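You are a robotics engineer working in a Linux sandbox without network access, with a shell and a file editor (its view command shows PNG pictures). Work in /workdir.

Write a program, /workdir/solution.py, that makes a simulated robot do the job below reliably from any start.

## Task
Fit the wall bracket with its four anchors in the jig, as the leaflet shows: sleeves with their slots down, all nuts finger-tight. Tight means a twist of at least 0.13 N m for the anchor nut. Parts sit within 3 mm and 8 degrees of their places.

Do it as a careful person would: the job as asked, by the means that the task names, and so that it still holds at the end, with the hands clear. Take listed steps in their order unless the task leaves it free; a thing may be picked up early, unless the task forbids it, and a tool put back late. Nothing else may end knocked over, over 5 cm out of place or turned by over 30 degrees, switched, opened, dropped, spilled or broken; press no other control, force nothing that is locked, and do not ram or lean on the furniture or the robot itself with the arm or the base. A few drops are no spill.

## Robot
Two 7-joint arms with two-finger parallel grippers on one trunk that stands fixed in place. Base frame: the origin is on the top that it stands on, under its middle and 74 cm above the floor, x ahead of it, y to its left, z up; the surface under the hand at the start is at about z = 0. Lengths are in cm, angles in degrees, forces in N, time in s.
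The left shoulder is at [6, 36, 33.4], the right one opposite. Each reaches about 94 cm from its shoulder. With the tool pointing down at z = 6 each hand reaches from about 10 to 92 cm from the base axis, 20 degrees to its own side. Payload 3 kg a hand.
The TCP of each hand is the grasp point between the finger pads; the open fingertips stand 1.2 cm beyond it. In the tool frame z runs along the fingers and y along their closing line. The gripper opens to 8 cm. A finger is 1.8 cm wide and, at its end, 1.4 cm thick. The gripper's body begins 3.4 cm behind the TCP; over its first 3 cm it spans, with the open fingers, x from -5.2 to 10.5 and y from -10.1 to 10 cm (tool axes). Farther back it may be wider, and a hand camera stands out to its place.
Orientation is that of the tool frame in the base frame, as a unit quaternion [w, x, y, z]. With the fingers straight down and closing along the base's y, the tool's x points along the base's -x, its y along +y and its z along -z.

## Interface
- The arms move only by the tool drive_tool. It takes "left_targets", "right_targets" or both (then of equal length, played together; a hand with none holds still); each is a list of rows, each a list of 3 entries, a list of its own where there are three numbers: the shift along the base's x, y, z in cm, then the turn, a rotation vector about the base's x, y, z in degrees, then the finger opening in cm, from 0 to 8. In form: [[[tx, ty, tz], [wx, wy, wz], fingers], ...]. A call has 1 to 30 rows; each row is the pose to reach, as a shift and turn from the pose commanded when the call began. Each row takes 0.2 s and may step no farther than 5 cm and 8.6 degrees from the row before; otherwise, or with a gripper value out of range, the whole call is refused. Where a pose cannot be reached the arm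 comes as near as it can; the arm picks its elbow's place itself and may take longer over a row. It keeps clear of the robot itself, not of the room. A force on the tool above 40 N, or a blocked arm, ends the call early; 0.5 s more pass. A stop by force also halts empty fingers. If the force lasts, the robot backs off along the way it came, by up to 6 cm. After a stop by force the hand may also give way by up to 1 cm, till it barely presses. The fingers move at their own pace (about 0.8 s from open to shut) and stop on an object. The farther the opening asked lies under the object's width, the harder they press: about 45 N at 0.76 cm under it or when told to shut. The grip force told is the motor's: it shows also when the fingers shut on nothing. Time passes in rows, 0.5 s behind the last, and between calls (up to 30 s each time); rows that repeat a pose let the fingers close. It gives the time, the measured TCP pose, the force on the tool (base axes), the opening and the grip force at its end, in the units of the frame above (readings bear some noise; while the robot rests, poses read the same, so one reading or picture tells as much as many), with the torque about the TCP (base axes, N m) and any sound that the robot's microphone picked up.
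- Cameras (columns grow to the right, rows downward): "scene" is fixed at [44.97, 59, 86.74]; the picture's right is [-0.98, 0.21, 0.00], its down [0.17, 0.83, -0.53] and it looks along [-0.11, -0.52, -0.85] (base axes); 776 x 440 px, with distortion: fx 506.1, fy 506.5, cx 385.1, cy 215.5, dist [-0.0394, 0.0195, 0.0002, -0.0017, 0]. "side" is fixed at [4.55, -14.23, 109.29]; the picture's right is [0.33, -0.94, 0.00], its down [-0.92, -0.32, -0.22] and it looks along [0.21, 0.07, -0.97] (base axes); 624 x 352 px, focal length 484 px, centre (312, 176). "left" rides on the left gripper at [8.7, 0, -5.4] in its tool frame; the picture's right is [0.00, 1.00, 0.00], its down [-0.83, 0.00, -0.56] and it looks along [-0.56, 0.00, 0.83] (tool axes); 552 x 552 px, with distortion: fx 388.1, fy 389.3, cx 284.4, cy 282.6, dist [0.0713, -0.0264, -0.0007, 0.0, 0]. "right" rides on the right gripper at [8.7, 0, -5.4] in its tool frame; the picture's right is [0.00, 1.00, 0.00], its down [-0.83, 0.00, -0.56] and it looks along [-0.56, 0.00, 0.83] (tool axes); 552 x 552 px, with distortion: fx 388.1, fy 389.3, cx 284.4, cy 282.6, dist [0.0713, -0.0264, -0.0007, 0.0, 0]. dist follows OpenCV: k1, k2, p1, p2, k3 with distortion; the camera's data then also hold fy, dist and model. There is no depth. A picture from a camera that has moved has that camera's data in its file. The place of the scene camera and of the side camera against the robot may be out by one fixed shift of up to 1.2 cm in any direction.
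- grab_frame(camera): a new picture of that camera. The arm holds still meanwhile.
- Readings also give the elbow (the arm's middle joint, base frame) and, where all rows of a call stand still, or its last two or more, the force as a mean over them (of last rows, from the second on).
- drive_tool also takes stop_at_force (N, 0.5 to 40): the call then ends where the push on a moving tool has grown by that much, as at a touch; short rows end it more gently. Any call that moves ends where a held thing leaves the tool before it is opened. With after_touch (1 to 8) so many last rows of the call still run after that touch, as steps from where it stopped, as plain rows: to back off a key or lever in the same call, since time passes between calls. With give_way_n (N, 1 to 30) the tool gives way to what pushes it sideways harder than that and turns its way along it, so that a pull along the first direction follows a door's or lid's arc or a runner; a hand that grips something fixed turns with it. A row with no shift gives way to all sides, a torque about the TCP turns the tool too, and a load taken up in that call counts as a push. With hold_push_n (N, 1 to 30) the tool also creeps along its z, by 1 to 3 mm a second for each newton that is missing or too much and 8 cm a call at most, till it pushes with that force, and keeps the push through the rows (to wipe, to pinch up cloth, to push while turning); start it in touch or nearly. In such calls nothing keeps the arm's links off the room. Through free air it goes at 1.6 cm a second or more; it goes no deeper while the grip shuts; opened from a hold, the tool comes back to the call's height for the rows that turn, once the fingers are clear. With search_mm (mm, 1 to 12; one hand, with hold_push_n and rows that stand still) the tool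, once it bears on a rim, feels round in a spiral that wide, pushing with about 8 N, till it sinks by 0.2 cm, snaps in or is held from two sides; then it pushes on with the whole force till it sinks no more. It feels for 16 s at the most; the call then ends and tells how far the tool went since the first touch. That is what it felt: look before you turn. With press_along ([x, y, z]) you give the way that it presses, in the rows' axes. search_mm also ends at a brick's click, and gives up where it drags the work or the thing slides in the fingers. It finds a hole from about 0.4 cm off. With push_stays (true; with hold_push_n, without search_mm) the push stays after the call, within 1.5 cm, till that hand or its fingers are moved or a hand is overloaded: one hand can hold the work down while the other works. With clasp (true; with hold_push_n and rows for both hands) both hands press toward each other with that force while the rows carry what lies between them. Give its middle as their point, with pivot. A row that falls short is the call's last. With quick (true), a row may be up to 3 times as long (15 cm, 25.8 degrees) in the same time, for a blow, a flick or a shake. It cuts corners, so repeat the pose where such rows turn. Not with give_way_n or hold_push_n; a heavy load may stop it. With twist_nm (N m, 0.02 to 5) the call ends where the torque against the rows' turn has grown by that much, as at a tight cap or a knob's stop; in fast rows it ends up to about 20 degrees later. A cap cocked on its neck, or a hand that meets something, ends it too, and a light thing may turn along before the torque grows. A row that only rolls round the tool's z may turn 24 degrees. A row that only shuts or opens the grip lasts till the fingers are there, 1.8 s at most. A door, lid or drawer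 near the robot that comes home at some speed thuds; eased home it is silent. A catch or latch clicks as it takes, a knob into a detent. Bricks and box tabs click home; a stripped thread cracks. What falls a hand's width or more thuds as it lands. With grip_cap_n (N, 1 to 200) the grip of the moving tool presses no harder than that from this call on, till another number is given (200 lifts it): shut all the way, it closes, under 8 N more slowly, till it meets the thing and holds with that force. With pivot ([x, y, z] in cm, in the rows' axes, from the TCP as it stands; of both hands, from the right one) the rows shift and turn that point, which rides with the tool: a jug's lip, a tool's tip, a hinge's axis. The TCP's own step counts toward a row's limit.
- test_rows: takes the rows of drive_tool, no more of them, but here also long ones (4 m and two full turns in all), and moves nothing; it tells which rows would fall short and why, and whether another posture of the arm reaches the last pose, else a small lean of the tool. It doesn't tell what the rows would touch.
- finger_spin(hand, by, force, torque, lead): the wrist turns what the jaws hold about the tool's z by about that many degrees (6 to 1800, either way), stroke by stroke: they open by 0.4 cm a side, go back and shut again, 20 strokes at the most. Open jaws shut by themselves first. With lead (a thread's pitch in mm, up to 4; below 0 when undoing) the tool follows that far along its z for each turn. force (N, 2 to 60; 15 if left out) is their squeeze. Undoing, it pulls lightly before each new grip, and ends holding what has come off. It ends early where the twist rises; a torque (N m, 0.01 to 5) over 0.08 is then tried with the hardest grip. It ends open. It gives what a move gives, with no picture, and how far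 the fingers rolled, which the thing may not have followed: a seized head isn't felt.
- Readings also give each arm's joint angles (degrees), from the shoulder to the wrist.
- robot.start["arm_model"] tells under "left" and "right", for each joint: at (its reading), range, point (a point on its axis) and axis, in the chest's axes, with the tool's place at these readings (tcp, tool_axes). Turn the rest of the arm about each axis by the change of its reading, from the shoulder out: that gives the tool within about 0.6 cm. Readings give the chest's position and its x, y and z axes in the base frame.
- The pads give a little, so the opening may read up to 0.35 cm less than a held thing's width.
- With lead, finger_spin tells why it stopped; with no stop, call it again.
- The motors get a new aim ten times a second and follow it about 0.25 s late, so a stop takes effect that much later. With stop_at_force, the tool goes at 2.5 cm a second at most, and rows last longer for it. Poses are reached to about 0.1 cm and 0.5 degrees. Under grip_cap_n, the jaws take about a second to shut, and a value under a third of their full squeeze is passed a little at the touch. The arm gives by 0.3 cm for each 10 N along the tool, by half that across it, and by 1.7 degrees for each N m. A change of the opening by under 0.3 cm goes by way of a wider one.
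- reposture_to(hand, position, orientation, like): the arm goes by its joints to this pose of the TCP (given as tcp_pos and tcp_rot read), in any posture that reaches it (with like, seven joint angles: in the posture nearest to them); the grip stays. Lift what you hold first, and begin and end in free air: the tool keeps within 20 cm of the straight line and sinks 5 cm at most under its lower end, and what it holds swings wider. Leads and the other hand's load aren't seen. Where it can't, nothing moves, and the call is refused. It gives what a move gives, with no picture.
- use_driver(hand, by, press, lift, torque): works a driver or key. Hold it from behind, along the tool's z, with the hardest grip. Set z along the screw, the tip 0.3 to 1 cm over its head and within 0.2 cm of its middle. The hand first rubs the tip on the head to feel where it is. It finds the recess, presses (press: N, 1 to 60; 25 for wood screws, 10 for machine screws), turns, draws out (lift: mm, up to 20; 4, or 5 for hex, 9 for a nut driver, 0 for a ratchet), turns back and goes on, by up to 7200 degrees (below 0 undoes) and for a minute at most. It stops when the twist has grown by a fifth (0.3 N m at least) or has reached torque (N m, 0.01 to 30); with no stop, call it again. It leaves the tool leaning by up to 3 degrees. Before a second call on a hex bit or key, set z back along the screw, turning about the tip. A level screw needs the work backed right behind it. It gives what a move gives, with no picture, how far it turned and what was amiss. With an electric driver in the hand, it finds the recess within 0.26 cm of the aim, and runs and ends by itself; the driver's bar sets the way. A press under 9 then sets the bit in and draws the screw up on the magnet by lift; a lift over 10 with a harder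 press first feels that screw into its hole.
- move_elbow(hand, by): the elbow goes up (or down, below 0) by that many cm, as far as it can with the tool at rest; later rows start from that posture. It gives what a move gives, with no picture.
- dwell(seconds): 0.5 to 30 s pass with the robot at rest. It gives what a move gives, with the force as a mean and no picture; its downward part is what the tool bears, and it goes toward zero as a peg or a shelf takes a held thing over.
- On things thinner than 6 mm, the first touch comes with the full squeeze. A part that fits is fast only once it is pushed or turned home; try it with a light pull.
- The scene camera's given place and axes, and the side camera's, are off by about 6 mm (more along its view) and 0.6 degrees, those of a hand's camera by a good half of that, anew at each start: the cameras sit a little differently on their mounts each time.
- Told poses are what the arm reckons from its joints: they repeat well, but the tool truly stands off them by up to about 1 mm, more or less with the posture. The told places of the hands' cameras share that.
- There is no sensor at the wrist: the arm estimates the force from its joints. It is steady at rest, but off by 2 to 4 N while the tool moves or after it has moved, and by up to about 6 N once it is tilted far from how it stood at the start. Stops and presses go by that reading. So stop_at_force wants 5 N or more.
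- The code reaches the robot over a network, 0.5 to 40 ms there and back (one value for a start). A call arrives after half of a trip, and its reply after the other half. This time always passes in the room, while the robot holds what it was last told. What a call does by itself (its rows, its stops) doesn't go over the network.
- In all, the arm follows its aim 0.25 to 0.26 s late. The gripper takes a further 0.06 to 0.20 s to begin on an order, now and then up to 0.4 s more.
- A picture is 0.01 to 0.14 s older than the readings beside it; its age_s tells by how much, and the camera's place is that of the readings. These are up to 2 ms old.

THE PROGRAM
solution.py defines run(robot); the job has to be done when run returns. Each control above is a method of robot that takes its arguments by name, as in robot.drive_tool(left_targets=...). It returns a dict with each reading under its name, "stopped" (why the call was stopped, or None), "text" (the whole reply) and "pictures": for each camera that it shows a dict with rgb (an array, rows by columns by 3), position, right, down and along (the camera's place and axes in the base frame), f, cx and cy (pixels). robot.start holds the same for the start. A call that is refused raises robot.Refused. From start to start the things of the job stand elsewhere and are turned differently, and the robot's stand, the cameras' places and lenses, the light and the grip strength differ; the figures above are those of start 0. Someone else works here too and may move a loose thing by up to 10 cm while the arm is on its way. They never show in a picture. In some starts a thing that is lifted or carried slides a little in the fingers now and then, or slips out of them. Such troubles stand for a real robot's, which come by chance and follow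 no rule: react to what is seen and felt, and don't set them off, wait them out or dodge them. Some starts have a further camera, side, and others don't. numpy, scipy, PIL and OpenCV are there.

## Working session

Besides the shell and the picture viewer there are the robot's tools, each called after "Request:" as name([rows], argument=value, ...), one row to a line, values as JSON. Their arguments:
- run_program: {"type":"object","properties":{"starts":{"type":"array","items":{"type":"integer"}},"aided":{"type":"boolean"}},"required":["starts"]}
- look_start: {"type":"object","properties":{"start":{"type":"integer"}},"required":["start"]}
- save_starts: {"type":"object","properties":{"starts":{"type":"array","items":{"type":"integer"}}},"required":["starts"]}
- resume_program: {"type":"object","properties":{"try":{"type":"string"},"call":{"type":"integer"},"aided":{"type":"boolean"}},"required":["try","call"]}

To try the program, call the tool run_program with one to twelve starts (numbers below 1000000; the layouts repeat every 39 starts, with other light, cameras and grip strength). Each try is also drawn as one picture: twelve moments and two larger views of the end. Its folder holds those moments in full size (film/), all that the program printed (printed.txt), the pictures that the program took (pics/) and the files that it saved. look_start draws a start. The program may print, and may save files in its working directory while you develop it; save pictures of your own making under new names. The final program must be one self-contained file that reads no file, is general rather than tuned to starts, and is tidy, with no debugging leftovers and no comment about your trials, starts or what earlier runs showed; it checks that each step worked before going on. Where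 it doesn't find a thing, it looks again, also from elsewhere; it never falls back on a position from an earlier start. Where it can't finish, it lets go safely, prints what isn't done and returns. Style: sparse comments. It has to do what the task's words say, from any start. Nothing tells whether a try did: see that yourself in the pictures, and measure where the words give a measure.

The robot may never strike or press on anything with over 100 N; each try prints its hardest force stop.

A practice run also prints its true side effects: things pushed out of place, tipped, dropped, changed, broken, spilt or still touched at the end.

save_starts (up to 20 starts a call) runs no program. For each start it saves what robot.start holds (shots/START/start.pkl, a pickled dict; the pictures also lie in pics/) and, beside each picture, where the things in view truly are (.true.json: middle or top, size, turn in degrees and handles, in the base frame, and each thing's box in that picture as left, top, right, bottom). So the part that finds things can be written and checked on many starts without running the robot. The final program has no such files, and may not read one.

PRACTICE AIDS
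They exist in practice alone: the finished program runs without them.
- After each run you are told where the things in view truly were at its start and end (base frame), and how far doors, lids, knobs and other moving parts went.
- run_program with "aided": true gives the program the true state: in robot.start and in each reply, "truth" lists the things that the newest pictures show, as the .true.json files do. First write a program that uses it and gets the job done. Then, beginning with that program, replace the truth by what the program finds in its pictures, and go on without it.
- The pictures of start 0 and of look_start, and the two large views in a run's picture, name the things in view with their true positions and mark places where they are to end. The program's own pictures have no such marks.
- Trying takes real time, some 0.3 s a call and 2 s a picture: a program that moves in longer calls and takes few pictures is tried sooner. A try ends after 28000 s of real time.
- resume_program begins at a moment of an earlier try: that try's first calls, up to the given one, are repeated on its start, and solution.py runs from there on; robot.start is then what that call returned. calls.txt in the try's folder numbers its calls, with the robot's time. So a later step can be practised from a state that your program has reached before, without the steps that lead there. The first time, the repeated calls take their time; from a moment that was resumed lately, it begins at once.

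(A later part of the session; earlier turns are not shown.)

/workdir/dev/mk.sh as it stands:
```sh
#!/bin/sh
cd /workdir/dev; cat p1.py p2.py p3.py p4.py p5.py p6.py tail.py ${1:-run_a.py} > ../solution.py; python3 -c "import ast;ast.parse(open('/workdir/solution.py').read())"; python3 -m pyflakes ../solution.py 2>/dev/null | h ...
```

Request:
run_program(starts=[195,196,197,200,201,202,203,204,206,207,208,210], aided=true)

```text
start 195: the program ran to its end; ended at 5 s after 5 calls; force stops 0; side effects: none; picture: runs/011_start195/film.png
truly, at the start (base frame, cm): wall bracket middle [43.4, -35.7, 2.3], turned -47.0 degrees; anchor bolt middle [20.5, 22.4, 5.9], turned -107.0 degrees; slotted sleeve middle [47.5, 2.9, 3.0], turned 60.0 degrees; anchor washer middle [28.5, -17.6, 2.1], turned -89.0 degrees; anchor bolt middle [18.7, 17.7, 5.9], turned -90.0 degrees; slotted sleeve middle [32.0, 40.9, 3.0], turned -64.0 degrees; anchor washer middle [28.6, -22.6, 2.1], turned -89.0 degrees; anchor bolt middle [16.9, 13.1, 5.9], turned -123.0 degrees; slotted sleeve middle [20.4, 30.8, 3.0], turned -80.0 degrees; anchor washer middle [28.7, -27.6, 2.1], turned -89.0 degrees; anchor bolt middle [15.0, 8.4, 5.9], turned -78.0 degrees; slotted sleeve middle [47.3, 22.6, 3.0], turned 68.0 degrees; anchor washer middle [28.8, -32.6, 2.1], turned -89.0 degrees; anchor nut middle [21.3, -20.5, 1.7], turned 46.0 degrees; anchor nut middle [19.9, -6.9, 0.5], turned 48.0 degrees; anchor nut middle [36.7, -18.2, 0.5], turned -33.0 degrees
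truly, at the end (base frame, cm): wall bracket middle [43.4, -35.7, 2.3], turned -47.0 degrees; anchor bolt middle [20.5, 22.4, 5.9], turned -107.0 degrees; slotted sleeve middle [47.5, 2.9, 3.0], turned 60.0 degrees; anchor washer middle [28.5, -17.6, 2.1], turned -89.0 degrees; anchor bolt middle [18.7, 17.7, 5.9], turned -90.0 degrees; slotted sleeve middle [32.0, 40.9, 3.0], turned -64.0 degrees; anchor washer middle [28.6, -22.6, 2.1], turned -89.0 degrees; anchor bolt middle [16.9, 13.1, 5.9], turned -123.0 degrees; slotted sleeve middle [20.4, 30.8, 3.0], turned -80.0 degrees; anchor washer middle [28.7, -27.6, 2.1], turned -89.0 degrees; anchor bolt middle [15.0, 8.4, 5.9], turned -78.0 degrees; slotted sleeve middle [47.3, 22.6, 3.0], turned 68.0 degrees; anchor washer middle [28.8, -32.6, 2.1], turned -89.0 degrees; anchor nut middle [21.3, -20.5, 1.7], turned 46.0 degrees; anchor nut middle [19.9, -6.9, 0.5], turned 48.0 degrees; anchor nut middle [36.7, -18.2, 0.5], turned -33.0 degrees
 ~~~~~~~~~^^^^^^^^^^^^^^^^^^^^^^^^^^^^^^^^
  File "solution.py", line 1000, in call
    note('  call', self.hand, name, reply['clock'], self.pose()[0], self.read('finger_gap'), self.read('ft_force'), self.joints(), remarks(reply))
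                                    ~~~~~^^^^^^^^^
KeyError: 'clock'

start 196: the program ran to its end; ended at 6 s after 5 calls; force stops 0; side effects: none; picture: runs/011_start196/film.png
truly, at the start (base frame, cm): wall bracket middle [43.9, -3.2, 2.3], turned 97.0 degrees; anchor bolt middle [26.1, 43.9, 5.9], turned -107.0 degrees; slotted sleeve middle [44.6, 37.0, 4.2], turned 142.0 degrees; anchor washer middle [27.1, -11.0, 2.1], turned -72.0 degrees; anchor bolt middle [24.3, 39.2, 5.9], turned -90.0 degrees; slotted sleeve middle [43.6, 13.4, 3.0], turned 141.0 degrees; anchor washer middle [28.6, -15.8, 2.1], turned -72.0 degrees; anchor bolt middle [22.4, 34.6, 5.9], turned -123.0 degrees; slotted sleeve middle [26.5, 4.6, 4.2], turned -67.0 degrees; anchor washer middle [30.2, -20.5, 2.1], turned -72.0 degrees; anchor bolt middle [20.6, 29.9, 5.9], turned -78.0 degrees; slotted sleeve middle [31.0, 23.3, 3.0], turned -148.0 degrees; anchor washer middle [31.8, -25.3, 2.1], turned -72.0 degrees; anchor nut middle [17.7, 21.8, 0.5], turned 147.0 degrees; anchor nut middle [13.3, 13.8, 0.5], turned 64.0 degrees; anchor nut middle [45.8, -14.3, 0.5], turned -77.0 degrees
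truly, at the end (base frame, cm): wall bracket middle [43.9, -3.2, 2.3], turned 97.0 degrees; anchor bolt middle [26.1, 43.9, 5.9], turned -107.0 degrees; slotted sleeve middle [44.6, 37.0, 4.2], turned 142.0 degrees; anchor washer middle [27.1, -11.0, 2.1], turned -72.0 degrees; anchor bolt middle [24.3, 39.2, 5.9], turned -90.0 degrees; slotted sleeve middle [43.6, 13.4, 3.0], turned 141.0 degrees; anchor washer middle [28.6, -15.8, 2.1], turned -72.0 degrees; anchor bolt middle [22.4, 34.6, 5.9], turned -123.0 degrees; slotted sleeve middle [26.5, 4.6, 4.2], turned -67.0 degrees; anchor washer middle [30.2, -20.5, 2.1], turned -72.0 degrees; anchor bolt middle [20.6, 29.9, 5.9], turned -78.0 degrees; slotted sleeve middle [31.0, 23.3, 3.0], turned -148.0 degrees; anchor washer middle [31.8, -25.3, 2.1], turned -72.0 degrees; anchor nut middle [17.7, 21.8, 0.5], turned 147.0 degrees; anchor nut middle [13.3, 13.8, 0.5], turned 64.0 degrees; anchor nut middle [45.8, -14.3, 0.5], turned -77.0 degrees
 ~~~~~~~~~^^^^^^^^^^^^^^^^^^^^^^^^^^^^^^^^
  File "solution.py", line 1000, in call
    note('  call', self.hand, name, reply['clock'], self.pose()[0], self.read('finger_gap'), self.read('ft_force'), self.joints(), remarks(reply))
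                                    ~~~~~^^^^^^^^^
KeyError: 'clock'

start 197: the program ran to its end; ended at 5 s after 5 calls; force stops 0; side effects: none; picture: runs/011_start197/film.png
truly, at the start (base frame, cm): wall bracket middle [39.9, -21.5, 2.3], turned -94.0 degrees; anchor bolt middle [18.1, 22.7, 5.9], turned -96.0 degrees; slotted sleeve middle [28.9, 10.5, 3.0], turned -85.0 degrees; anchor washer middle [30.1, -21.3, 2.1], turned -92.0 degrees; anchor bolt middle [17.2, 17.7, 5.9], turned -79.0 degrees; slotted sleeve middle [22.7, 38.3, 3.0], turned 61.0 degrees; anchor washer middle [29.9, -26.3, 2.1], turned -92.0 degrees; anchor bolt middle [16.4, 12.8, 5.9], turned -112.0 degrees; slotted sleeve middle [32.5, -5.8, 4.2], turned -48.0 degrees; anchor washer middle [29.7, -31.3, 2.1], turned -92.0 degrees; anchor bolt middle [15.5, 7.9, 5.9], turned -67.0 degrees; slotted sleeve middle [37.6, 9.0, 3.0], turned -51.0 degrees; anchor washer middle [29.5, -36.3, 2.1], turned -92.0 degrees; anchor nut middle [19.5, -14.1, 0.5], turned -160.0 degrees; anchor nut middle [31.6, 5.0, 1.7], turned -3.0 degrees; anchor nut middle [33.2, 0.5, 1.7], turned 168.0 degrees
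truly, at the end (base frame, cm): wall bracket middle [39.9, -21.5, 2.3], turned -94.0 degrees; anchor bolt middle [18.1, 22.7, 5.9], turned -96.0 degrees; slotted sleeve middle [28.9, 10.5, 3.0], turned -85.0 degrees; anchor washer middle [30.1, -21.3, 2.1], turned -92.0 degrees; anchor bolt middle [17.2, 17.7, 5.9], turned -79.0 degrees; slotted sleeve middle [22.7, 38.3, 3.0], turned 61.0 degrees; anchor washer middle [29.9, -26.3, 2.1], turned -92.0 degrees; anchor bolt middle [16.4, 12.8, 5.9], turned -112.0 degrees; slotted sleeve middle [32.5, -5.8, 4.2], turned -48.0 degrees; anchor washer middle [29.7, -31.3, 2.1], turned -92.0 degrees; anchor bolt middle [15.5, 7.9, 5.9], turned -67.0 degrees; slotted sleeve middle [37.6, 9.0, 3.0], turned -51.0 degrees; anchor washer middle [29.5, -36.3, 2.1], turned -92.0 degrees; anchor nut middle [19.5, -14.1, 0.5], turned -160.0 degrees; anchor nut middle [31.6, 5.0, 1.7], turned -3.0 degrees; anchor nut middle [33.2, 0.5, 1.7], turned 168.0 degrees
 ~~~~~~~~~^^^^^^^^^^^^^^^^^^^^^^^^^^^^^^^^
  File "solution.py", line 1000, in call
    note('  call', self.hand, name, reply['clock'], self.pose()[0], self.read('finger_gap'), self.read('ft_force'), self.joints(), remarks(reply))
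                                    ~~~~~^^^^^^^^^
KeyError: 'clock'

start 200: the program ran to its end; ended at 6 s after 5 calls; force stops 0; side effects: none; picture: runs/011_start200/film.png
truly, at the start (base frame, cm): wall bracket middle [40.8, -14.7, 2.3], turned 175.0 degrees; anchor bolt middle [16.6, 50.1, 5.9], turned -70.0 degrees; slotted sleeve middle [32.0, 60.5, 3.0], turned -53.0 degrees; anchor washer middle [27.7, 1.0, 2.1], turned -90.0 degrees; anchor bolt middle [18.0, 45.2, 5.9], turned -53.0 degrees; slotted sleeve middle [41.6, 54.8, 3.0], turned 102.0 degrees; anchor washer middle [27.7, -4.0, 2.1], turned -90.0 degrees; anchor bolt middle [19.4, 40.4, 5.9], turned -86.0 degrees; slotted sleeve middle [22.9, 9.9, 3.0], turned 68.0 degrees; anchor washer middle [27.6, -9.0, 2.1], turned -90.0 degrees; anchor bolt middle [20.8, 35.6, 5.9], turned -41.0 degrees; slotted sleeve middle [19.4, 27.3, 3.0], turned -58.0 degrees; anchor washer middle [27.6, -14.0, 2.1], turned -90.0 degrees; anchor nut middle [21.2, 15.3, 0.5], turned -110.0 degrees; anchor nut middle [52.3, 4.0, 0.5], turned 136.0 degrees; anchor nut middle [34.3, 6.3, 0.5], turned -104.0 degrees
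truly, at the end (base frame, cm): wall bracket middle [40.8, -14.7, 2.3], turned 175.0 degrees; anchor bolt middle [16.6, 50.1, 5.9], turned -70.0 degrees; slotted sleeve middle [32.0, 60.5, 3.0], turned -53.0 degrees; anchor washer middle [27.7, 1.0, 2.1], turned -90.0 degrees; anchor bolt middle [18.0, 45.2, 5.9], turned -53.0 degrees; slotted sleeve middle [41.6, 54.8, 3.0], turned 102.0 degrees; anchor washer middle [27.7, -4.0, 2.1], turned -90.0 degrees; anchor bolt middle [19.4, 40.4, 5.9], turned -86.0 degrees; slotted sleeve middle [22.9, 9.9, 3.0], turned 68.0 degrees; anchor washer middle [27.6, -9.0, 2.1], turned -90.0 degrees; anchor bolt middle [20.8, 35.6, 5.9], turned -41.0 degrees; slotted sleeve middle [19.4, 27.3, 3.0], turned -58.0 degrees; anchor washer middle [27.6, -14.0, 2.1], turned -90.0 degrees; anchor nut middle [21.2, 15.3, 0.5], turned -110.0 degrees; anchor nut middle [52.3, 4.0, 0.5], turned 136.0 degrees; anchor nut middle [34.3, 6.3, 0.5], turned -104.0 degrees
 ~~~~~~~~~^^^^^^^^^^^^^^^^^^^^^^^^^^^^^^^^
  File "solution.py", line 1000, in call
    note('  call', self.hand, name, reply['clock'], self.pose()[0], self.read('finger_gap'), self.read('ft_force'), self.joints(), remarks(reply))
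                                    ~~~~~^^^^^^^^^
KeyError: 'clock'

start 201: the program ran to its end; ended at 5 s after 5 calls; force stops 0; side effects: none; picture: runs/011_start201/film.png
truly, at the start (base frame, cm): wall bracket middle [50.0, -20.2, 2.3], turned 82.0 degrees; anchor bolt middle [23.1, 42.7, 5.9], turned -80.0 degrees; slotted sleeve middle [41.5, 12.7, 3.0], turned 155.0 degrees; anchor washer middle [12.8, -7.5, 2.1], turned -59.0 degrees; anchor bolt middle [23.7, 37.8, 5.9], turned -63.0 degrees; slotted sleeve middle [40.5, 49.6, 3.0], turned -72.0 degrees; anchor washer middle [15.4, -11.8, 2.1], turned -59.0 degrees; anchor bolt middle [24.2, 32.8, 5.9], turned -96.0 degrees; slotted sleeve middle [38.4, 43.3, 4.2], turned -143.0 degrees; anchor washer middle [18.1, -16.0, 2.1], turned -59.0 degrees; anchor bolt middle [24.8, 27.8, 5.9], turned -51.0 degrees; slotted sleeve middle [23.2, 3.6, 3.0], turned -101.0 degrees; anchor washer middle [20.7, -20.3, 2.1], turned -59.0 degrees; anchor nut middle [33.9, -12.6, 0.5], turned 83.0 degrees; anchor nut middle [41.2, -7.9, 0.5], turned -75.0 degrees; anchor nut middle [39.5, -17.3, 0.5], turned -114.0 degrees
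truly, at the end (base frame, cm): wall bracket middle [50.0, -20.2, 2.3], turned 82.0 degrees; anchor bolt middle [23.1, 42.7, 5.9], turned -80.0 degrees; slotted sleeve middle [41.5, 12.7, 3.0], turned 155.0 degrees; anchor washer middle [12.8, -7.5, 2.1], turned -59.0 degrees; anchor bolt middle [23.7, 37.8, 5.9], turned -63.0 degrees; slotted sleeve middle [40.5, 49.6, 3.0], turned -72.0 degrees; anchor washer middle [15.4, -11.8, 2.1], turned -59.0 degrees; anchor bolt middle [24.2, 32.8, 5.9], turned -96.0 degrees; slotted sleeve middle [38.4, 43.3, 4.2], turned -143.0 degrees; anchor washer middle [18.1, -16.0, 2.1], turned -59.0 degrees; anchor bolt middle [24.8, 27.8, 5.9], turned -51.0 degrees; slotted sleeve middle [23.2, 3.6, 3.0], turned -101.0 degrees; anchor washer middle [20.7, -20.3, 2.1], turned -59.0 degrees; anchor nut middle [33.9, -12.6, 0.5], turned 83.0 degrees; anchor nut middle [41.2, -7.9, 0.5], turned -75.0 degrees; anchor nut middle [39.5, -17.3, 0.5], turned -114.0 degrees
 ~~~~~~~~~^^^^^^^^^^^^^^^^^^^^^^^^^^^^^^^^
  File "solution.py", line 1000, in call
    note('  call', self.hand, name, reply['clock'], self.pose()[0], self.read('finger_gap'), self.read('ft_force'), self.joints(), remarks(reply))
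                                    ~~~~~^^^^^^^^^
KeyError: 'clock'

start 202: the program ran to its end; ended at 5 s after 5 calls; force stops 0; side effects: none; picture: runs/011_start202/film.png
truly, at the start (base frame, cm): wall bracket middle [43.2, -28.9, 2.3], turned -177.0 degrees; anchor bolt middle [22.0, 37.0, 5.9], turned -80.0 degrees; slotted sleeve middle [37.7, 30.9, 3.0], turned -151.0 degrees; anchor washer middle [24.8, -13.6, 2.1], turned -69.0 degrees; anchor bolt middle [22.5, 32.0, 5.9], turned -63.0 degrees; slotted sleeve middle [14.0, 23.9, 3.0], turned 27.0 degrees; anchor washer middle [26.6, -18.2, 2.1], turned -69.0 degrees; anchor bolt middle [23.0, 27.0, 5.9], turned -96.0 degrees; slotted sleeve middle [25.9, 16.0, 3.0], turned 116.0 degrees; anchor washer middle [28.4, -22.9, 2.1], turned -69.0 degrees; anchor bolt middle [23.5, 22.1, 5.9], turned -51.0 degrees; slotted sleeve middle [39.5, 15.2, 3.0], turned 177.0 degrees; anchor washer middle [30.2, -27.6, 2.1], turned -69.0 degrees; anchor nut middle [27.8, 1.8, 1.7], turned 26.0 degrees; anchor nut middle [15.9, 4.3, 0.5], turned -113.0 degrees; anchor nut middle [4.4, -14.1, 0.5], turned -8.0 degrees
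truly, at the end (base frame, cm): wall bracket middle [43.2, -28.9, 2.3], turned -177.0 degrees; anchor bolt middle [22.0, 37.0, 5.9], turned -80.0 degrees; slotted sleeve middle [37.7, 30.9, 3.0], turned -151.0 degrees; anchor washer middle [24.8, -13.6, 2.1], turned -69.0 degrees; anchor bolt middle [22.5, 32.0, 5.9], turned -63.0 degrees; slotted sleeve middle [14.0, 23.9, 3.0], turned 27.0 degrees; anchor washer middle [26.6, -18.2, 2.1], turned -69.0 degrees; anchor bolt middle [23.0, 27.0, 5.9], turned -96.0 degrees; slotted sleeve middle [25.9, 16.0, 3.0], turned 116.0 degrees; anchor washer middle [28.4, -22.9, 2.1], turned -69.0 degrees; anchor bolt middle [23.5, 22.1, 5.9], turned -51.0 degrees; slotted sleeve middle [39.5, 15.2, 3.0], turned 177.0 degrees; anchor washer middle [30.2, -27.6, 2.1], turned -69.0 degrees; anchor nut middle [27.8, 1.8, 1.7], turned 26.0 degrees; anchor nut middle [15.9, 4.3, 0.5], turned -113.0 degrees; anchor nut middle [4.4, -14.1, 0.5], turned -8.0 degrees
 ~~~~~~~~~^^^^^^^^^^^^^^^^^^^^^^^^^^^^^^^^
  File "solution.py", line 1000, in call
    note('  call', self.hand, name, reply['clock'], self.pose()[0], self.read('finger_gap'), self.read('ft_force'), self.joints(), remarks(reply))
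                                    ~~~~~^^^^^^^^^
KeyError: 'clock'

start 203: the program ran to its end; ended at 7 s after 5 calls; force stops 0; side effects: none; picture: runs/011_start203/film.png
truly, at the start (base frame, cm): wall bracket middle [43.7, -0.7, 2.3], turned -93.0 degrees; anchor bolt middle [24.1, 49.1, 5.9], turned -75.0 degrees; slotted sleeve middle [39.7, 34.7, 3.0], turned 146.0 degrees; anchor washer middle [19.8, 3.1, 2.1], turned -76.0 degrees; anchor bolt middle [25.0, 44.2, 5.9], turned -58.0 degrees; slotted sleeve middle [45.3, 38.5, 3.0], turned 27.0 degrees; anchor washer middle [21.1, -1.7, 2.1], turned -76.0 degrees; anchor bolt middle [25.9, 39.3, 5.9], turned -91.0 degrees; slotted sleeve middle [43.0, 51.2, 3.0], turned -40.0 degrees; anchor washer middle [22.3, -6.6, 2.1], turned -76.0 degrees; anchor bolt middle [26.9, 34.4, 5.9], turned -46.0 degrees; slotted sleeve middle [16.3, 41.1, 3.0], turned 146.0 degrees; anchor washer middle [23.6, -11.4, 2.1], turned -76.0 degrees; anchor nut middle [15.7, -22.2, 0.5], turned -104.0 degrees; anchor nut middle [32.9, 3.0, 0.5], turned -9.0 degrees; anchor nut middle [13.8, 22.1, 0.5], turned 172.0 degrees
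truly, at the end (base frame, cm): wall bracket middle [43.7, -0.7, 2.3], turned -93.0 degrees; anchor bolt middle [24.1, 49.1, 5.9], turned -75.0 degrees; slotted sleeve middle [39.7, 34.7, 3.0], turned 146.0 degrees; anchor washer middle [19.8, 3.1, 2.1], turned -76.0 degrees; anchor bolt middle [25.0, 44.2, 5.9], turned -58.0 degrees; slotted sleeve middle [45.3, 38.5, 3.0], turned 27.0 degrees; anchor washer middle [21.1, -1.7, 2.1], turned -76.0 degrees; anchor bolt middle [25.9, 39.3, 5.9], turned -91.0 degrees; slotted sleeve middle [43.0, 51.2, 3.0], turned -40.0 degrees; anchor washer middle [22.3, -6.6, 2.1], turned -76.0 degrees; anchor bolt middle [26.9, 34.4, 5.9], turned -46.0 degrees; slotted sleeve middle [16.3, 41.1, 3.0], turned 146.0 degrees; anchor washer middle [23.6, -11.4, 2.1], turned -76.0 degrees; anchor nut middle [15.7, -22.2, 0.5], turned -104.0 degrees; anchor nut middle [32.9, 3.0, 0.5], turned -9.0 degrees; anchor nut middle [13.8, 22.1, 0.5], turned 172.0 degrees
 ~~~~~~~~~^^^^^^^^^^^^^^^^^^^^^^^^^^^^^^^^
  File "solution.py", line 1000, in call
    note('  call', self.hand, name, reply['clock'], self.pose()[0], self.read('finger_gap'), self.read('ft_force'), self.joints(), remarks(reply))
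                                    ~~~~~^^^^^^^^^
KeyError: 'clock'

start 204: the program ran to its end; ended at 5 s after 5 calls; force stops 0; side effects: none; picture: runs/011_start204/film.png
truly, at the start (base frame, cm): wall bracket middle [44.1, -4.9, 2.3], turned -89.0 degrees; anchor bolt middle [27.7, 37.9, 5.9], turned -122.0 degrees; slotted sleeve middle [41.1, 26.6, 3.0], turned 119.0 degrees; anchor washer middle [28.8, -10.2, 2.1], turned -93.0 degrees; anchor bolt middle [24.8, 33.9, 5.9], turned -105.0 degrees; slotted sleeve middle [24.5, 4.4, 3.0], turned 25.0 degrees; anchor washer middle [28.6, -15.2, 2.1], turned -93.0 degrees; anchor bolt middle [21.8, 29.8, 5.9], turned -138.0 degrees; slotted sleeve middle [29.8, 7.8, 4.2], turned 154.0 degrees; anchor washer middle [28.3, -20.2, 2.1], turned -93.0 degrees; anchor bolt middle [18.9, 25.8, 5.9], turned -93.0 degrees; slotted sleeve middle [38.6, 44.7, 3.0], turned -34.0 degrees; anchor washer middle [28.1, -25.2, 2.1], turned -93.0 degrees; anchor nut middle [46.6, 10.0, 0.5], turned 27.0 degrees; anchor nut middle [6.6, -20.7, 0.5], turned -1.0 degrees; anchor nut middle [45.5, -21.4, 0.5], turned 85.0 degrees
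truly, at the end (base frame, cm): wall bracket middle [44.1, -4.9, 2.3], turned -89.0 degrees; anchor bolt middle [27.7, 37.9, 5.9], turned -122.0 degrees; slotted sleeve middle [41.1, 26.6, 3.0], turned 119.0 degrees; anchor washer middle [28.8, -10.2, 2.1], turned -93.0 degrees; anchor bolt middle [24.8, 33.9, 5.9], turned -105.0 degrees; slotted sleeve middle [24.5, 4.4, 3.0], turned 25.0 degrees; anchor washer middle [28.6, -15.2, 2.1], turned -93.0 degrees; anchor bolt middle [21.8, 29.8, 5.9], turned -138.0 degrees; slotted sleeve middle [29.8, 7.8, 4.2], turned 154.0 degrees; anchor washer middle [28.3, -20.2, 2.1], turned -93.0 degrees; anchor bolt middle [18.9, 25.8, 5.9], turned -93.0 degrees; slotted sleeve middle [38.6, 44.7, 3.0], turned -34.0 degrees; anchor washer middle [28.1, -25.2, 2.1], turned -93.0 degrees; anchor nut middle [46.6, 10.0, 0.5], turned 27.0 degrees; anchor nut middle [6.6, -20.7, 0.5], turned -1.0 degrees; anchor nut middle [45.5, -21.4, 0.5], turned 85.0 degrees
 ~~~~~~~~~^^^^^^^^^^^^^^^^^^^^^^^^^^^^^^^^
  File "solution.py", line 1000, in call
    note('  call', self.hand, name, reply['clock'], self.pose()[0], self.read('finger_gap'), self.read('ft_force'), self.joints(), remarks(reply))
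                                    ~~~~~^^^^^^^^^
KeyError: 'clock'

start 206: the program ran to its end; ended at 6 s after 5 calls; force stops 0; side effects: none; picture: runs/011_start206/film.png
truly, at the start (base frame, cm): wall bracket middle [42.7, -8.4, 2.3], turned -176.0 degrees; anchor bolt middle [20.9, 49.2, 5.9], turned -80.0 degrees; slotted sleeve middle [15.0, 25.8, 3.0], turned -68.0 degrees; anchor washer middle [29.0, -1.3, 2.1], turned -82.0 degrees; anchor bolt middle [21.5, 44.2, 5.9], turned -63.0 degrees; slotted sleeve middle [33.5, 21.3, 4.2], turned -133.0 degrees; anchor washer middle [29.6, -6.2, 2.1], turned -82.0 degrees; anchor bolt middle [22.0, 39.2, 5.9], turned -96.0 degrees; slotted sleeve middle [48.9, 33.1, 3.0], turned -70.0 degrees; anchor washer middle [30.3, -11.2, 2.1], turned -82.0 degrees; anchor bolt middle [22.6, 34.3, 5.9], turned -51.0 degrees; slotted sleeve middle [22.0, 17.5, 3.0], turned -147.0 degrees; anchor washer middle [31.0, -16.1, 2.1], turned -82.0 degrees; anchor nut middle [21.7, 11.9, 0.5], turned -58.0 degrees; anchor nut middle [47.3, 26.6, 0.5], turned -88.0 degrees; anchor nut middle [38.1, -18.9, 0.5], turned -28.0 degrees
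truly, at the end (base frame, cm): wall bracket middle [42.7, -8.4, 2.3], turned -176.0 degrees; anchor bolt middle [20.9, 49.2, 5.9], turned -80.0 degrees; slotted sleeve middle [15.0, 25.8, 3.0], turned -68.0 degrees; anchor washer middle [29.0, -1.3, 2.1], turned -82.0 degrees; anchor bolt middle [21.5, 44.2, 5.9], turned -63.0 degrees; slotted sleeve middle [33.5, 21.3, 4.2], turned -133.0 degrees; anchor washer middle [29.6, -6.2, 2.1], turned -82.0 degrees; anchor bolt middle [22.0, 39.2, 5.9], turned -96.0 degrees; slotted sleeve middle [48.9, 33.1, 3.0], turned -70.0 degrees; anchor washer middle [30.3, -11.2, 2.1], turned -82.0 degrees; anchor bolt middle [22.6, 34.3, 5.9], turned -51.0 degrees; slotted sleeve middle [22.0, 17.5, 3.0], turned -147.0 degrees; anchor washer middle [31.0, -16.1, 2.1], turned -82.0 degrees; anchor nut middle [21.7, 11.9, 0.5], turned -58.0 degrees; anchor nut middle [47.3, 26.6, 0.5], turned -88.0 degrees; anchor nut middle [38.1, -18.9, 0.5], turned -28.0 degrees
 ~~~~~~~~~^^^^^^^^^^^^^^^^^^^^^^^^^^^^^^^^
  File "solution.py", line 1000, in call
    note('  call', self.hand, name, reply['clock'], self.pose()[0], self.read('finger_gap'), self.read('ft_force'), self.joints(), remarks(reply))
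                                    ~~~~~^^^^^^^^^
KeyError: 'clock'

start 207: the program ran to its end; ended at 5 s after 5 calls; force stops 0; side effects: none; picture: runs/011_start207/film.png
truly, at the start (base frame, cm): wall bracket middle [36.1, -35.0, 2.3], turned -94.0 degrees; anchor bolt middle [12.0, 21.2, 5.9], turned -78.0 degrees; slotted sleeve middle [33.1, 30.8, 3.0], turned -8.0 degrees; anchor washer middle [26.0, -30.1, 2.1], turned -88.0 degrees; anchor bolt middle [12.7, 16.2, 5.9], turned -61.0 degrees; slotted sleeve middle [34.2, 8.3, 3.0], turned 82.0 degrees; anchor washer middle [26.2, -35.1, 2.1], turned -88.0 degrees; anchor bolt middle [13.4, 11.3, 5.9], turned -94.0 degrees; slotted sleeve middle [15.7, -0.2, 3.0], turned -69.0 degrees; anchor washer middle [26.4, -40.1, 2.1], turned -88.0 degrees; anchor bolt middle [14.1, 6.3, 5.9], turned -49.0 degrees; slotted sleeve middle [39.5, -9.1, 3.0], turned -150.0 degrees; anchor washer middle [26.6, -45.1, 2.1], turned -88.0 degrees; anchor nut middle [24.3, -17.6, 0.5], turned -54.0 degrees; anchor nut middle [33.1, -17.7, 0.5], turned -79.0 degrees; anchor nut middle [27.9, -10.6, 1.7], turned -126.0 degrees
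truly, at the end (base frame, cm): wall bracket middle [36.1, -35.0, 2.3], turned -94.0 degrees; anchor bolt middle [12.0, 21.2, 5.9], turned -78.0 degrees; slotted sleeve middle [33.1, 30.8, 3.0], turned -8.0 degrees; anchor washer middle [26.0, -30.1, 2.1], turned -88.0 degrees; anchor bolt middle [12.7, 16.2, 5.9], turned -61.0 degrees; slotted sleeve middle [34.2, 8.3, 3.0], turned 82.0 degrees; anchor washer middle [26.2, -35.1, 2.1], turned -88.0 degrees; anchor bolt middle [13.4, 11.3, 5.9], turned -94.0 degrees; slotted sleeve middle [15.7, -0.2, 3.0], turned -69.0 degrees; anchor washer middle [26.4, -40.1, 2.1], turned -88.0 degrees; anchor bolt middle [14.1, 6.3, 5.9], turned -49.0 degrees; slotted sleeve middle [39.5, -9.1, 3.0], turned -150.0 degrees; anchor washer middle [26.6, -45.1, 2.1], turned -88.0 degrees; anchor nut middle [24.3, -17.6, 0.5], turned -54.0 degrees; anchor nut middle [33.1, -17.7, 0.5], turned -79.0 degrees; anchor nut middle [27.9, -10.6, 1.7], turned -126.0 degrees
 ~~~~~~~~~^^^^^^^^^^^^^^^^^^^^^^^^^^^^^^^^
  File "solution.py", line 1000, in call
    note('  call', self.hand, name, reply['clock'], self.pose()[0], self.read('finger_gap'), self.read('ft_force'), self.joints(), remarks(reply))
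                                    ~~~~~^^^^^^^^^
KeyError: 'clock'

start 208: the program ran to its end; ended at 5 s after 5 calls; force stops 0; side effects: none; picture: runs/011_start208/film.png
truly, at the start (base frame, cm): wall bracket middle [47.2, -24.0, 2.3], turned 121.0 degrees; anchor bolt middle [23.7, 37.3, 5.9], turned -115.0 degrees; slotted sleeve middle [38.2, 18.0, 3.0], turned -18.0 degrees; anchor washer middle [33.1, -9.3, 2.1], turned -92.0 degrees; anchor bolt middle [21.3, 33.0, 5.9], turned -98.0 degrees; slotted sleeve middle [24.3, 11.9, 3.0], turned 161.0 degrees; anchor washer middle [33.0, -14.3, 2.1], turned -92.0 degrees; anchor bolt middle [18.9, 28.6, 5.9], turned -131.0 degrees; slotted sleeve middle [41.0, 7.9, 3.0], turned -148.0 degrees; anchor washer middle [32.8, -19.3, 2.1], turned -92.0 degrees; anchor bolt middle [16.4, 24.2, 5.9], turned -86.0 degrees; slotted sleeve middle [40.2, 28.2, 3.0], turned 32.0 degrees; anchor washer middle [32.7, -24.3, 2.1], turned -92.0 degrees; anchor nut middle [28.2, -35.1, 0.5], turned 33.0 degrees; anchor nut middle [38.7, -6.8, 0.5], turned 138.0 degrees; anchor nut middle [19.2, 9.4, 0.5], turned 42.0 degrees
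truly, at the end (base frame, cm): wall bracket middle [47.2, -24.0, 2.3], turned 121.0 degrees; anchor bolt middle [23.7, 37.3, 5.9], turned -115.0 degrees; slotted sleeve middle [38.2, 18.0, 3.0], turned -18.0 degrees; anchor washer middle [33.1, -9.3, 2.1], turned -92.0 degrees; anchor bolt middle [21.3, 33.0, 5.9], turned -98.0 degrees; slotted sleeve middle [24.3, 11.9, 3.0], turned 161.0 degrees; anchor washer middle [33.0, -14.3, 2.1], turned -92.0 degrees; anchor bolt middle [18.9, 28.6, 5.9], turned -131.0 degrees; slotted sleeve middle [41.0, 7.9, 3.0], turned -148.0 degrees; anchor washer middle [32.8, -19.3, 2.1], turned -92.0 degrees; anchor bolt middle [16.4, 24.2, 5.9], turned -86.0 degrees; slotted sleeve middle [40.2, 28.2, 3.0], turned 32.0 degrees; anchor washer middle [32.7, -24.3, 2.1], turned -92.0 degrees; anchor nut middle [28.2, -35.1, 0.5], turned 33.0 degrees; anchor nut middle [38.7, -6.8, 0.5], turned 138.0 degrees; anchor nut middle [19.2, 9.4, 0.5], turned 42.0 degrees
 ~~~~~~~~~^^^^^^^^^^^^^^^^^^^^^^^^^^^^^^^^
  File "solution.py", line 1000, in call
    note('  call', self.hand, name, reply['clock'], self.pose()[0], self.read('finger_gap'), self.read('ft_force'), self.joints(), remarks(reply))
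                                    ~~~~~^^^^^^^^^
KeyError: 'clock'

start 210: the program ran to its end; ended at 6 s after 5 calls; force stops 0; side effects: none; picture: runs/011_start210/film.png
truly, at the start (base frame, cm): wall bracket middle [41.9, -7.4, 2.3], turned -167.0 degrees; anchor bolt middle [27.7, 48.4, 5.9], turned -94.0 degrees; slotted sleeve middle [17.7, 51.8, 3.0], turned -72.0 degrees; anchor washer middle [29.3, -1.0, 2.1], turned -88.0 degrees; anchor bolt middle [27.0, 43.5, 5.9], turned -77.0 degrees; slotted sleeve middle [15.3, 43.0, 3.0], turned 64.0 degrees; anchor washer middle [29.5, -6.0, 2.1], turned -88.0 degrees; anchor bolt middle [26.3, 38.5, 5.9], turned -110.0 degrees; slotted sleeve middle [41.8, 55.3, 3.0], turned -112.0 degrees; anchor washer middle [29.7, -11.0, 2.1], turned -88.0 degrees; anchor bolt middle [25.6, 33.6, 5.9], turned -65.0 degrees; slotted sleeve middle [26.7, 60.5, 3.0], turned -32.0 degrees; anchor washer middle [29.9, -16.0, 2.1], turned -88.0 degrees; anchor nut middle [16.9, 6.4, 0.5], turned -83.0 degrees; anchor nut middle [26.1, 21.5, 1.7], turned -153.0 degrees; anchor nut middle [33.6, 20.8, 1.7], turned 40.0 degrees
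truly, at the end (base frame, cm): wall bracket middle [41.9, -7.4, 2.3], turned -167.0 degrees; anchor bolt middle [27.7, 48.4, 5.9], turned -94.0 degrees; slotted sleeve middle [17.7, 51.8, 3.0], turned -72.0 degrees; anchor washer middle [29.3, -1.0, 2.1], turned -88.0 degrees; anchor bolt middle [27.0, 43.5, 5.9], turned -77.0 degrees; slotted sleeve middle [15.3, 43.0, 3.0], turned 64.0 degrees; anchor washer middle [29.5, -6.0, 2.1], turned -88.0 degrees; anchor bolt middle [26.3, 38.5, 5.9], turned -110.0 degrees; slotted sleeve middle [41.8, 55.3, 3.0], turned -112.0 degrees; anchor washer middle [29.7, -11.0, 2.1], turned -88.0 degrees; anchor bolt middle [25.6, 33.6, 5.9], turned -65.0 degrees; slotted sleeve middle [26.7, 60.5, 3.0], turned -32.0 degrees; anchor washer middle [29.9, -16.0, 2.1], turned -88.0 degrees; anchor nut middle [16.9, 6.4, 0.5], turned -83.0 degrees; anchor nut middle [26.1, 21.5, 1.7], turned -153.0 degrees; anchor nut middle [33.6, 20.8, 1.7], turned 40.0 degrees
 ~~~~~~~~~^^^^^^^^^^^^^^^^^^^^^^^^^^^^^^^^
  File "solution.py", line 1000, in call
    note('  call', self.hand, name, reply['clock'], self.pose()[0], self.read('finger_gap'), self.read('ft_force'), self.joints(), remarks(reply))
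                                    ~~~~~^^^^^^^^^
KeyError: 'clock'
```

```bash
cd /workdir/dev; sed -i "s/name, reply\['clock'\], self.pose/name, reply.get('clock'), self.pose/" p4.py; ./mk.sh
```

```text
(no output)
```

Request:
run_program(starts=[195], aided=true)

```text
start 195: the program ran to its end; ended at 1040 s after 724 calls; force stops 0; side effects: none; picture: runs/012_start195/film.png
truly, at the start (base frame, cm): wall bracket middle [43.4, -35.7, 2.3], turned -47.0 degrees; anchor bolt middle [20.5, 22.4, 5.9], turned -107.0 degrees; slotted sleeve middle [47.5, 2.9, 3.0], turned 60.0 degrees; anchor washer middle [28.5, -17.6, 2.1], turned -89.0 degrees; anchor bolt middle [18.7, 17.7, 5.9], turned -90.0 degrees; slotted sleeve middle [32.0, 40.9, 3.0], turned -64.0 degrees; anchor washer middle [28.6, -22.6, 2.1], turned -89.0 degrees; anchor bolt middle [16.9, 13.1, 5.9], turned -123.0 degrees; slotted sleeve middle [20.4, 30.8, 3.0], turned -80.0 degrees; anchor washer middle [28.7, -27.6, 2.1], turned -89.0 degrees; anchor bolt middle [15.0, 8.4, 5.9], turned -78.0 degrees; slotted sleeve middle [47.3, 22.6, 3.0], turned 68.0 degrees; anchor washer middle [28.8, -32.6, 2.1], turned -89.0 degrees; anchor nut middle [21.3, -20.5, 1.7], turned 46.0 degrees; anchor nut middle [19.9, -6.9, 0.5], turned 48.0 degrees; anchor nut middle [36.7, -18.2, 0.5], turned -33.0 degrees
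truly, at the end (base frame, cm): wall bracket middle [31.9, -2.0, 11.1], turned -90.0 degrees; anchor bolt middle [35.2, 3.2, 5.9], turned -150.0 degrees; slotted sleeve middle [35.2, 3.3, 5.8], turned -6.0 degrees; anchor washer middle [28.5, -17.6, 2.1], turned -89.0 degrees; anchor bolt middle [35.2, -7.2, 5.9], turned -149.0 degrees; slotted sleeve middle [28.8, 3.2, 5.8], turned -81.0 degrees; anchor washer middle [35.2, 3.2, 9.3], turned -109.0 degrees; anchor bolt middle [28.8, 3.2, 5.9], turned -151.0 degrees; slotted sleeve middle [28.8, -7.3, 5.8], turned -121.0 degrees; anchor washer middle [35.2, -7.2, 9.3], turned -76.0 degrees; anchor bolt middle [28.8, -7.2, 5.9], turned -90.0 degrees; slotted sleeve middle [35.3, -7.2, 5.8], turned 106.0 degrees; anchor washer middle [28.8, -32.6, 2.1], turned -89.0 degrees; anchor nut middle [46.0, -11.9, 0.5], turned 91.0 degrees; anchor nut middle [19.9, -6.9, 0.5], turned 48.0 degrees; anchor nut middle [36.7, -18.2, 0.5], turned -33.0 degrees
Trying again: a sleeve slipped out of the fingers
Trying again: a sleeve slipped out of the fingers
Trying again: the arm could not take its posture
Trying again: the arm could not take its posture
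Trying again: the arm could not take its posture
Trying again: the arm could not take its posture
Trying again: the arm could not take its posture
Trying again: the arm could not take its posture
Trying again: the arm could not take its posture
approach(grip)
  File "solution.py", line 1582, in approach
    self.travel(grip.q, grip.route[-1], R)
    ~~~~~~~~~~~^^^^^^^^^^^^^^^^^^^^^^^^^^^
  File "solution.py", line 1423, in travel
    raise Trouble('the arm could not take its posture')
<run_path>.Trouble: the arm could not take its posture
```

```bash
cd /workdir/runs/012_start195; grep -v "^  call" log.txt | cut -c1-190 | head -150
```

```text
mount left [31.96 -2.04  0.04  0.03] [-0.07 -0.14 -0.4  -0.05  0.13 -0.03] 0.7993101501392399 8
mount right [31.92 -1.92  0.03  0.2 ] [-0.26  0.24  0.33 -0.25 -0.11 -0.33] 0.8169683622109684 7
survey [61.5   2.02  0.    0.  ] {'washers': array([ 25.96, -25.08,  -0.13,   1.32]), 'pegs': array([35.49, 23.47, -0.09,  0.01]), 'rack': array([ 17.74,  15.39,  -0.04, -21.25])} <bolt [14.
CHECKPOINT 0 advance bolt call 67 clock 97.8
pick left <nut [ 21.28 -20.47   1.65] y45 t0 s0.72> yaw -45 pitch 0 cost 2.61 [ 74.86  21.45  -0.   119.83   0.    38.73  29.9 ]
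  test every row is in reach
    TRUTH nut [21.3, -20.5, 1.7] y46 t0
  seen <nut [ 21.29 -20.54   1.65] y45 t0 s0.64> [ 0.02 -0.07 -0.  ]
    TRUTH nut [21.3, -20.5, 1.7] y46 t0
  seen <nut [ 21.3  -20.53   1.65] y45 t0 s0.64> [ 0.02 -0.06 -0.  ]
    TRUTH nut [21.4, -20.6, 13.4] y46 t0
  in fingers nut [-0.03  0.01  0.01  0.    0.11  0.02] 0.58 grid [ 0.1  0.  -0.1  0.   2.   0. ]
set aside nut [ 45.8  -11.99   1.44] pitch 0
cpu 2.5
CHECKPOINT 1 advance bolt call 84 clock 133.9
pick right <bolt [20.47 22.4   5.87] y0 t0 s0.57> yaw -240 pitch 0 cost 0.71 [ 76.08  16.8    0.   114.37  -0.    48.83 -43.92]
  test every row is in reach
    TRUTH bolt [20.5, 22.4, 5.9] y-107 t0
  seen <bolt [20.33 22.46  5.87] y0 t0 s0.53> [-0.14  0.05 -0.  ]
    TRUTH bolt [20.5, 22.4, 5.9] y-107 t0
  seen <bolt [20.34 22.45  5.85] y0 t0 s0.59> [-0.13  0.05 -0.02]
    TRUTH bolt [35.2, 3.3, 17.7] y-137 t0
  in fingers bolt [ 0.01  0.   -0.05  0.06 -0.63 12.58] 0.52 grid [-0.1  0.   0.   0.   0.  10. ]
    TRUTH bolt [35.1, 3.2, 17.5] y-149 t0
  in fingers bolt [-0.05  0.    0.05  0.04  0.26  1.  ] 0.53 grid [-0.3  0.   0.2  0.   2.   0. ]
  lowered bolt 0 short -0.08 off [-0.    0.01]
CHECKPOINT 2 bolt 0 call 107 clock 170.8
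    TRUTH bolt [35.2, 3.1, 5.9] y-150 t0
  tip 0 [-0.02 -0.12  9.4 ] 0.65
  seated? bolt 0 [-0.01 -0.04 -0.1 ] 0.69 0.1
cpu 1.8
CHECKPOINT 3 advance bolt call 110 clock 173.3
pick right <bolt [18.65 17.72  5.85] y0 t0 s0.63> yaw -252 pitch 0 cost 0.04 [ 76.73   9.25   0.   125.24  -0.    45.52 -31.27]
  test every row is in reach
    TRUTH bolt [18.7, 17.7, 5.9] y-90 t0
  seen <bolt [18.52 17.78  5.85] y0 t0 s0.48> [-0.13  0.06 -0.  ]
    TRUTH bolt [18.7, 17.7, 5.9] y-90 t0
  seen <bolt [18.52 17.78  5.85] y0 t0 s0.57> [-0.13  0.06 -0.01]
    TRUTH bolt [35.1, -7.3, 17.6] y-120 t0
  in fingers bolt [ -0.02   0.     0.02  -0.04  -0.42 -30.23] 0.53 grid [  0.   0.   0.   0.   0. -30.]
    TRUTH bolt [35.2, -7.2, 17.7] y-150 t0
  in fingers bolt [-0.   -0.01 -0.03 -0.01  0.35 -1.  ] 0.51 grid [ 0.1  0.  -0.1  0.   0.   0. ]
  tip 0 [-0.06 -0.16  9.4 ] 0.59
  lowered bolt 1 short -0.07 off [-0.01  0.13]
CHECKPOINT 4 bolt 1 call 129 clock 196.8
    TRUTH bolt [35.2, -7.2, 5.9] y-149 t0
  tip 1 [-0.1  -0.09  9.4 ] 0.6
  seated? bolt 1 [-0.06 -0.04 -0.07] 0.64 0.1
cpu 1.3
CHECKPOINT 5 advance bolt call 132 clock 199.3
pick right <bolt [16.82 13.07  5.85] y-0 t0 s0.65> yaw -264 pitch 0 cost 0.07 [ 77.55   1.82   0.   135.22  -0.    42.96 -18.44]
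  test every row is in reach
    TRUTH bolt [16.9, 13.1, 5.9] y-123 t0
  seen <bolt [16.73 13.13  5.85] y-0 t0 s0.57> [-0.09  0.05 -0.  ]
    TRUTH bolt [16.9, 13.1, 5.9] y-123 t0
  seen <bolt [16.73 13.12  5.82] y0 t0 s0.60> [-0.09  0.04 -0.03]
    TRUTH bolt [28.8, 3.2, 17.7] y-153 t1
  in fingers bolt [-0.1  -0.01  0.01  0.25 -0.49 -1.51] 0.51 grid [-0.1  0.   0.   0.   0.   0. ]
  tip 0 [-0.1  -0.11  9.4 ] 0.62
  lowered bolt 2 short -0.13 off [-0.03  0.02]
CHECKPOINT 6 bolt 2 call 149 clock 220.1
    TRUTH bolt [28.8, 3.2, 5.9] y-151 t0
  tip 0 [-0.11 -0.14  9.4 ] 0.65
  tip 2 [-0.05 -0.11  9.4 ] 0.61
  seated? bolt 2 [-0.02 -0.03 -0.1 ] 0.65 0.2
cpu 0.9
CHECKPOINT 7 advance bolt call 152 clock 223.0
pick right <bolt [14.99  8.37  5.88] y-0 t0 s0.72> yaw -264 pitch 0 cost 0.05 [ 78.53  -5.89   0.01 144.65   0.    41.24 -17.46]
  test every row is in reach
    TRUTH bolt [15.0, 8.4, 5.9] y-78 t0
  seen <bolt [14.92  8.44  5.87] y-0 t0 s0.60> [-0.07  0.07 -0.  ]
    TRUTH bolt [15.0, 8.4, 5.9] y-78 t0
  seen <bolt [14.95  8.44  5.86] y0 t0 s0.63> [-0.04  0.07 -0.02]
    TRUTH bolt [28.8, -7.1, 17.7] y-108 t0
  in fingers bolt [  0.01  -0.01   0.15  -0.05  -1.9  -17.71] 0.51 grid [  0.1   0.    0.1   0.   -2.  -20. ]
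  tip 1 [-0.08 -0.04  9.4 ] 0.66
    TRUTH bolt [28.8, -7.2, 17.8] y-91 t2
  in fingers bolt [-0.    0.01 -0.25  0.1   0.8   0.15] 0.54 grid [-0.1  0.  -0.2  0.   2.   0. ]
  tip 1 [-0.12 -0.08  9.4 ] 0.63
  lowered bolt 3 short 0.04 off [ 0.1  -0.05]
CHECKPOINT 8 bolt 3 call 171 clock 245.5
    TRUTH bolt [28.8, -7.2, 5.9] y-90 t0
  tip 1 [-0.14 -0.11  9.4 ] 0.6
  tip 2 [-0.06 -0.2   9.4 ] 0.58
  tip 3 [ 0.02 -0.14  9.4 ] 0.67
  seated? bolt 3 [ 0.02 -0.07 -0.09] 0.7 0.1
cpu 1.6
CHECKPOINT 9 advance sleeve call 174 clock 248.0
pick right <sleeve [47.39  2.98  3.04] y-0 t0 s0.59> yaw 24 pitch 0 cost 0.13 [ 43.27  15.04   0.   122.82  -0.    42.14  19.28]
  test every row is in reach
    TRUTH sleeve [47.5, 2.9, 3.0] y60 t0
  seen <sleeve [47.36  2.98  3.04] y-0 t0 s0.76> [-0.02  0.01  0.01]
    TRUTH sleeve [47.5, 2.9, 3.0] y60 t0
  seen <sleeve [47.36  2.97  3.07] y-0 t0 s0.72> [-0.03 -0.    0.03]
PRINT Trying again: a sleeve slipped out of the fingers
    TRUTH bolt [35.2, 3.1, 5.9] y-150 t0
    TRUTH bolt [28.8, 3.2, 5.9] y-151 t0
    TRUTH bolt [35.2, -7.2, 5.9] y-149 t0
  tip 0 [-0.05 -0.1   9.4 ] 0.57
  tip 1 [-0.06  0.04  9.4 ] 0.63
  tip 2 [-0.   -0.09  9.4 ] 0.74
  tip 3 [0.06 0.01 9.4 ] 0.83
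  seated? bolt 0 [-0.06 -0.1  -0.02] 0.58 0.1
  seated? bolt 1 [-0.06  0.04 -0.04] 0.64 0.1
  seated? bolt 2 [-0.02 -0.06 -0.08] 0.72 0.1
  seated? bolt 3 [ 0.05  0.01 -0.03] 0.74 0.0
  seated? sleeve 0 [ 0.16 -0.19  0.01] 0.25 0.6
  seated? sleeve 1 [ 0.04 -0.04 -0.04] 0.27 0.3
  seated? sleeve 2 [-0.03  0.08 -0.02] 0.3 0.2
  seated? sleeve 3 [-0.03 -0.03  0.08] 0.31 0.2
survey [61.5   2.02  0.    0.  ] {'washers': array([ 25.96, -25.09,  -0.19,   1.4 ]), 'pegs': array([35.46, 23.46, -0.08, -0.01]), 'rack': array([ 17.72,  15.38,  -0.07, -21.26])} <bracket [
CHECKPOINT 10 advance sleeve call 222 clock 300.5
pick left <sleeve [47.27 22.56  3.02] y-0 t0 s0.68> yaw 12 pitch 0 cost 0.57 [ 18.02  -4.42  -0.   149.38   0.    35.04  30.04]
  test every row is in reach
    TRUTH sleeve [47.3, 22.6, 3.0] y68 t0
  seen <sleeve [47.23 22.55  3.02] y-0 t0 s0.71> [-0.04 -0.01  0.01]
    TRUTH sleeve [47.3, 22.6, 3.0] y68 t0
  seen <sleeve [47.21 22.58  3.03] y-0 t0 s0.69> [-0.05  0.02  0.02]
PRINT Trying again: a sleeve slipped out of the fingers
    TRUTH bolt [35.2, -7.2, 5.9] y-149 t0
    TRUTH bolt [35.2, 3.1, 5.9] y-150 t0
    TRUTH bolt [28.8, -7.2, 5.9] y-90 t0
  tip 0 [-0.06 -0.04  9.4 ] 0.64
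  tip 1 [-0.07  0.07  9.39] 0.56
  tip 2 [-0.06  0.03  9.39] 0.69
  tip 3 [0.02 0.02 9.39] 0.62
  seated? bolt 0 [-0.03 -0.04 -0.1 ] 0.65 0.1
  seated? bolt 1 [-0.   -0.01 -0.27] 0.63 0.1
  seated? bolt 2 [-0.08  0.04 -0.27] 0.74 0.1
  seated? bolt 3 [ 0.   -0.05 -0.23] 0.66 0.1
  seated? sleeve 0 [ 0.05  0.02 -0.02] 0.28 0.3
  seated? sleeve 1 [ 0.01 -0.03 -0.06] 0.26 0.7
  seated? sleeve 2 [-0.    0.   -0.06] 0.35 0.4
  seated? sleeve 3 [ 0.02 -0.05 -0.04] 0.31 0.4
survey [61.5   2.02  0.    0.  ] {'washers': array([ 25.94, -25.08,  -0.11,   1.35]), 'pegs': array([35.48, 23.47, -0.1 , -0.04]), 'rack': array([ 17.73,  15.39,  -0.05, -21.39])} <bracket [
CHECKPOINT 11 advance sleeve call 271 clock 366.7
pick left <sleeve [47.6   2.87  3.07] y0 t0 s0.63> yaw 12 pitch 0 cost 0.62 [ 38.53   9.81  -0.01 130.53   0.    39.67  50.53]
  test every row is in reach
    TRUTH sleeve [47.7, 2.8, 3.0] y76 t0
  seen <sleeve [47.58  2.79  3.08] y-0 t0 s0.71> [-0.02 -0.07  0.  ]
    TRUTH sleeve [47.7, 2.8, 3.0] y76 t0
  seen <sleeve [47.57  2.8   3.06] y-0 t0 s0.69> [-0.03 -0.07 -0.01]
    TRUTH sleeve [47.5, 2.8, 15.9] y76 t0
  in fingers sleeve [ 0.1   0.02 -0.01 -0.18 -0.24 -0.  ] 0.72 grid [0.1 0.  0.  0.  0.  0. ]
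set aside sleeve [44.02 16.11  5.2 ] pitch 0
cpu 1.6
CHECKPOINT 12 advance sleeve call 287 clock 396.6
pick left <sleeve [43.58  9.02  0.84] y26 t90 s0.52> yaw -154 pitch 0 cost 5.93 [  38.      3.98    0.01  146.58   -0.     29.44 -116.46]
  test every row is in reach
    TRUTH sleeve [43.6, 9.0, 0.8] y-65 t90
```

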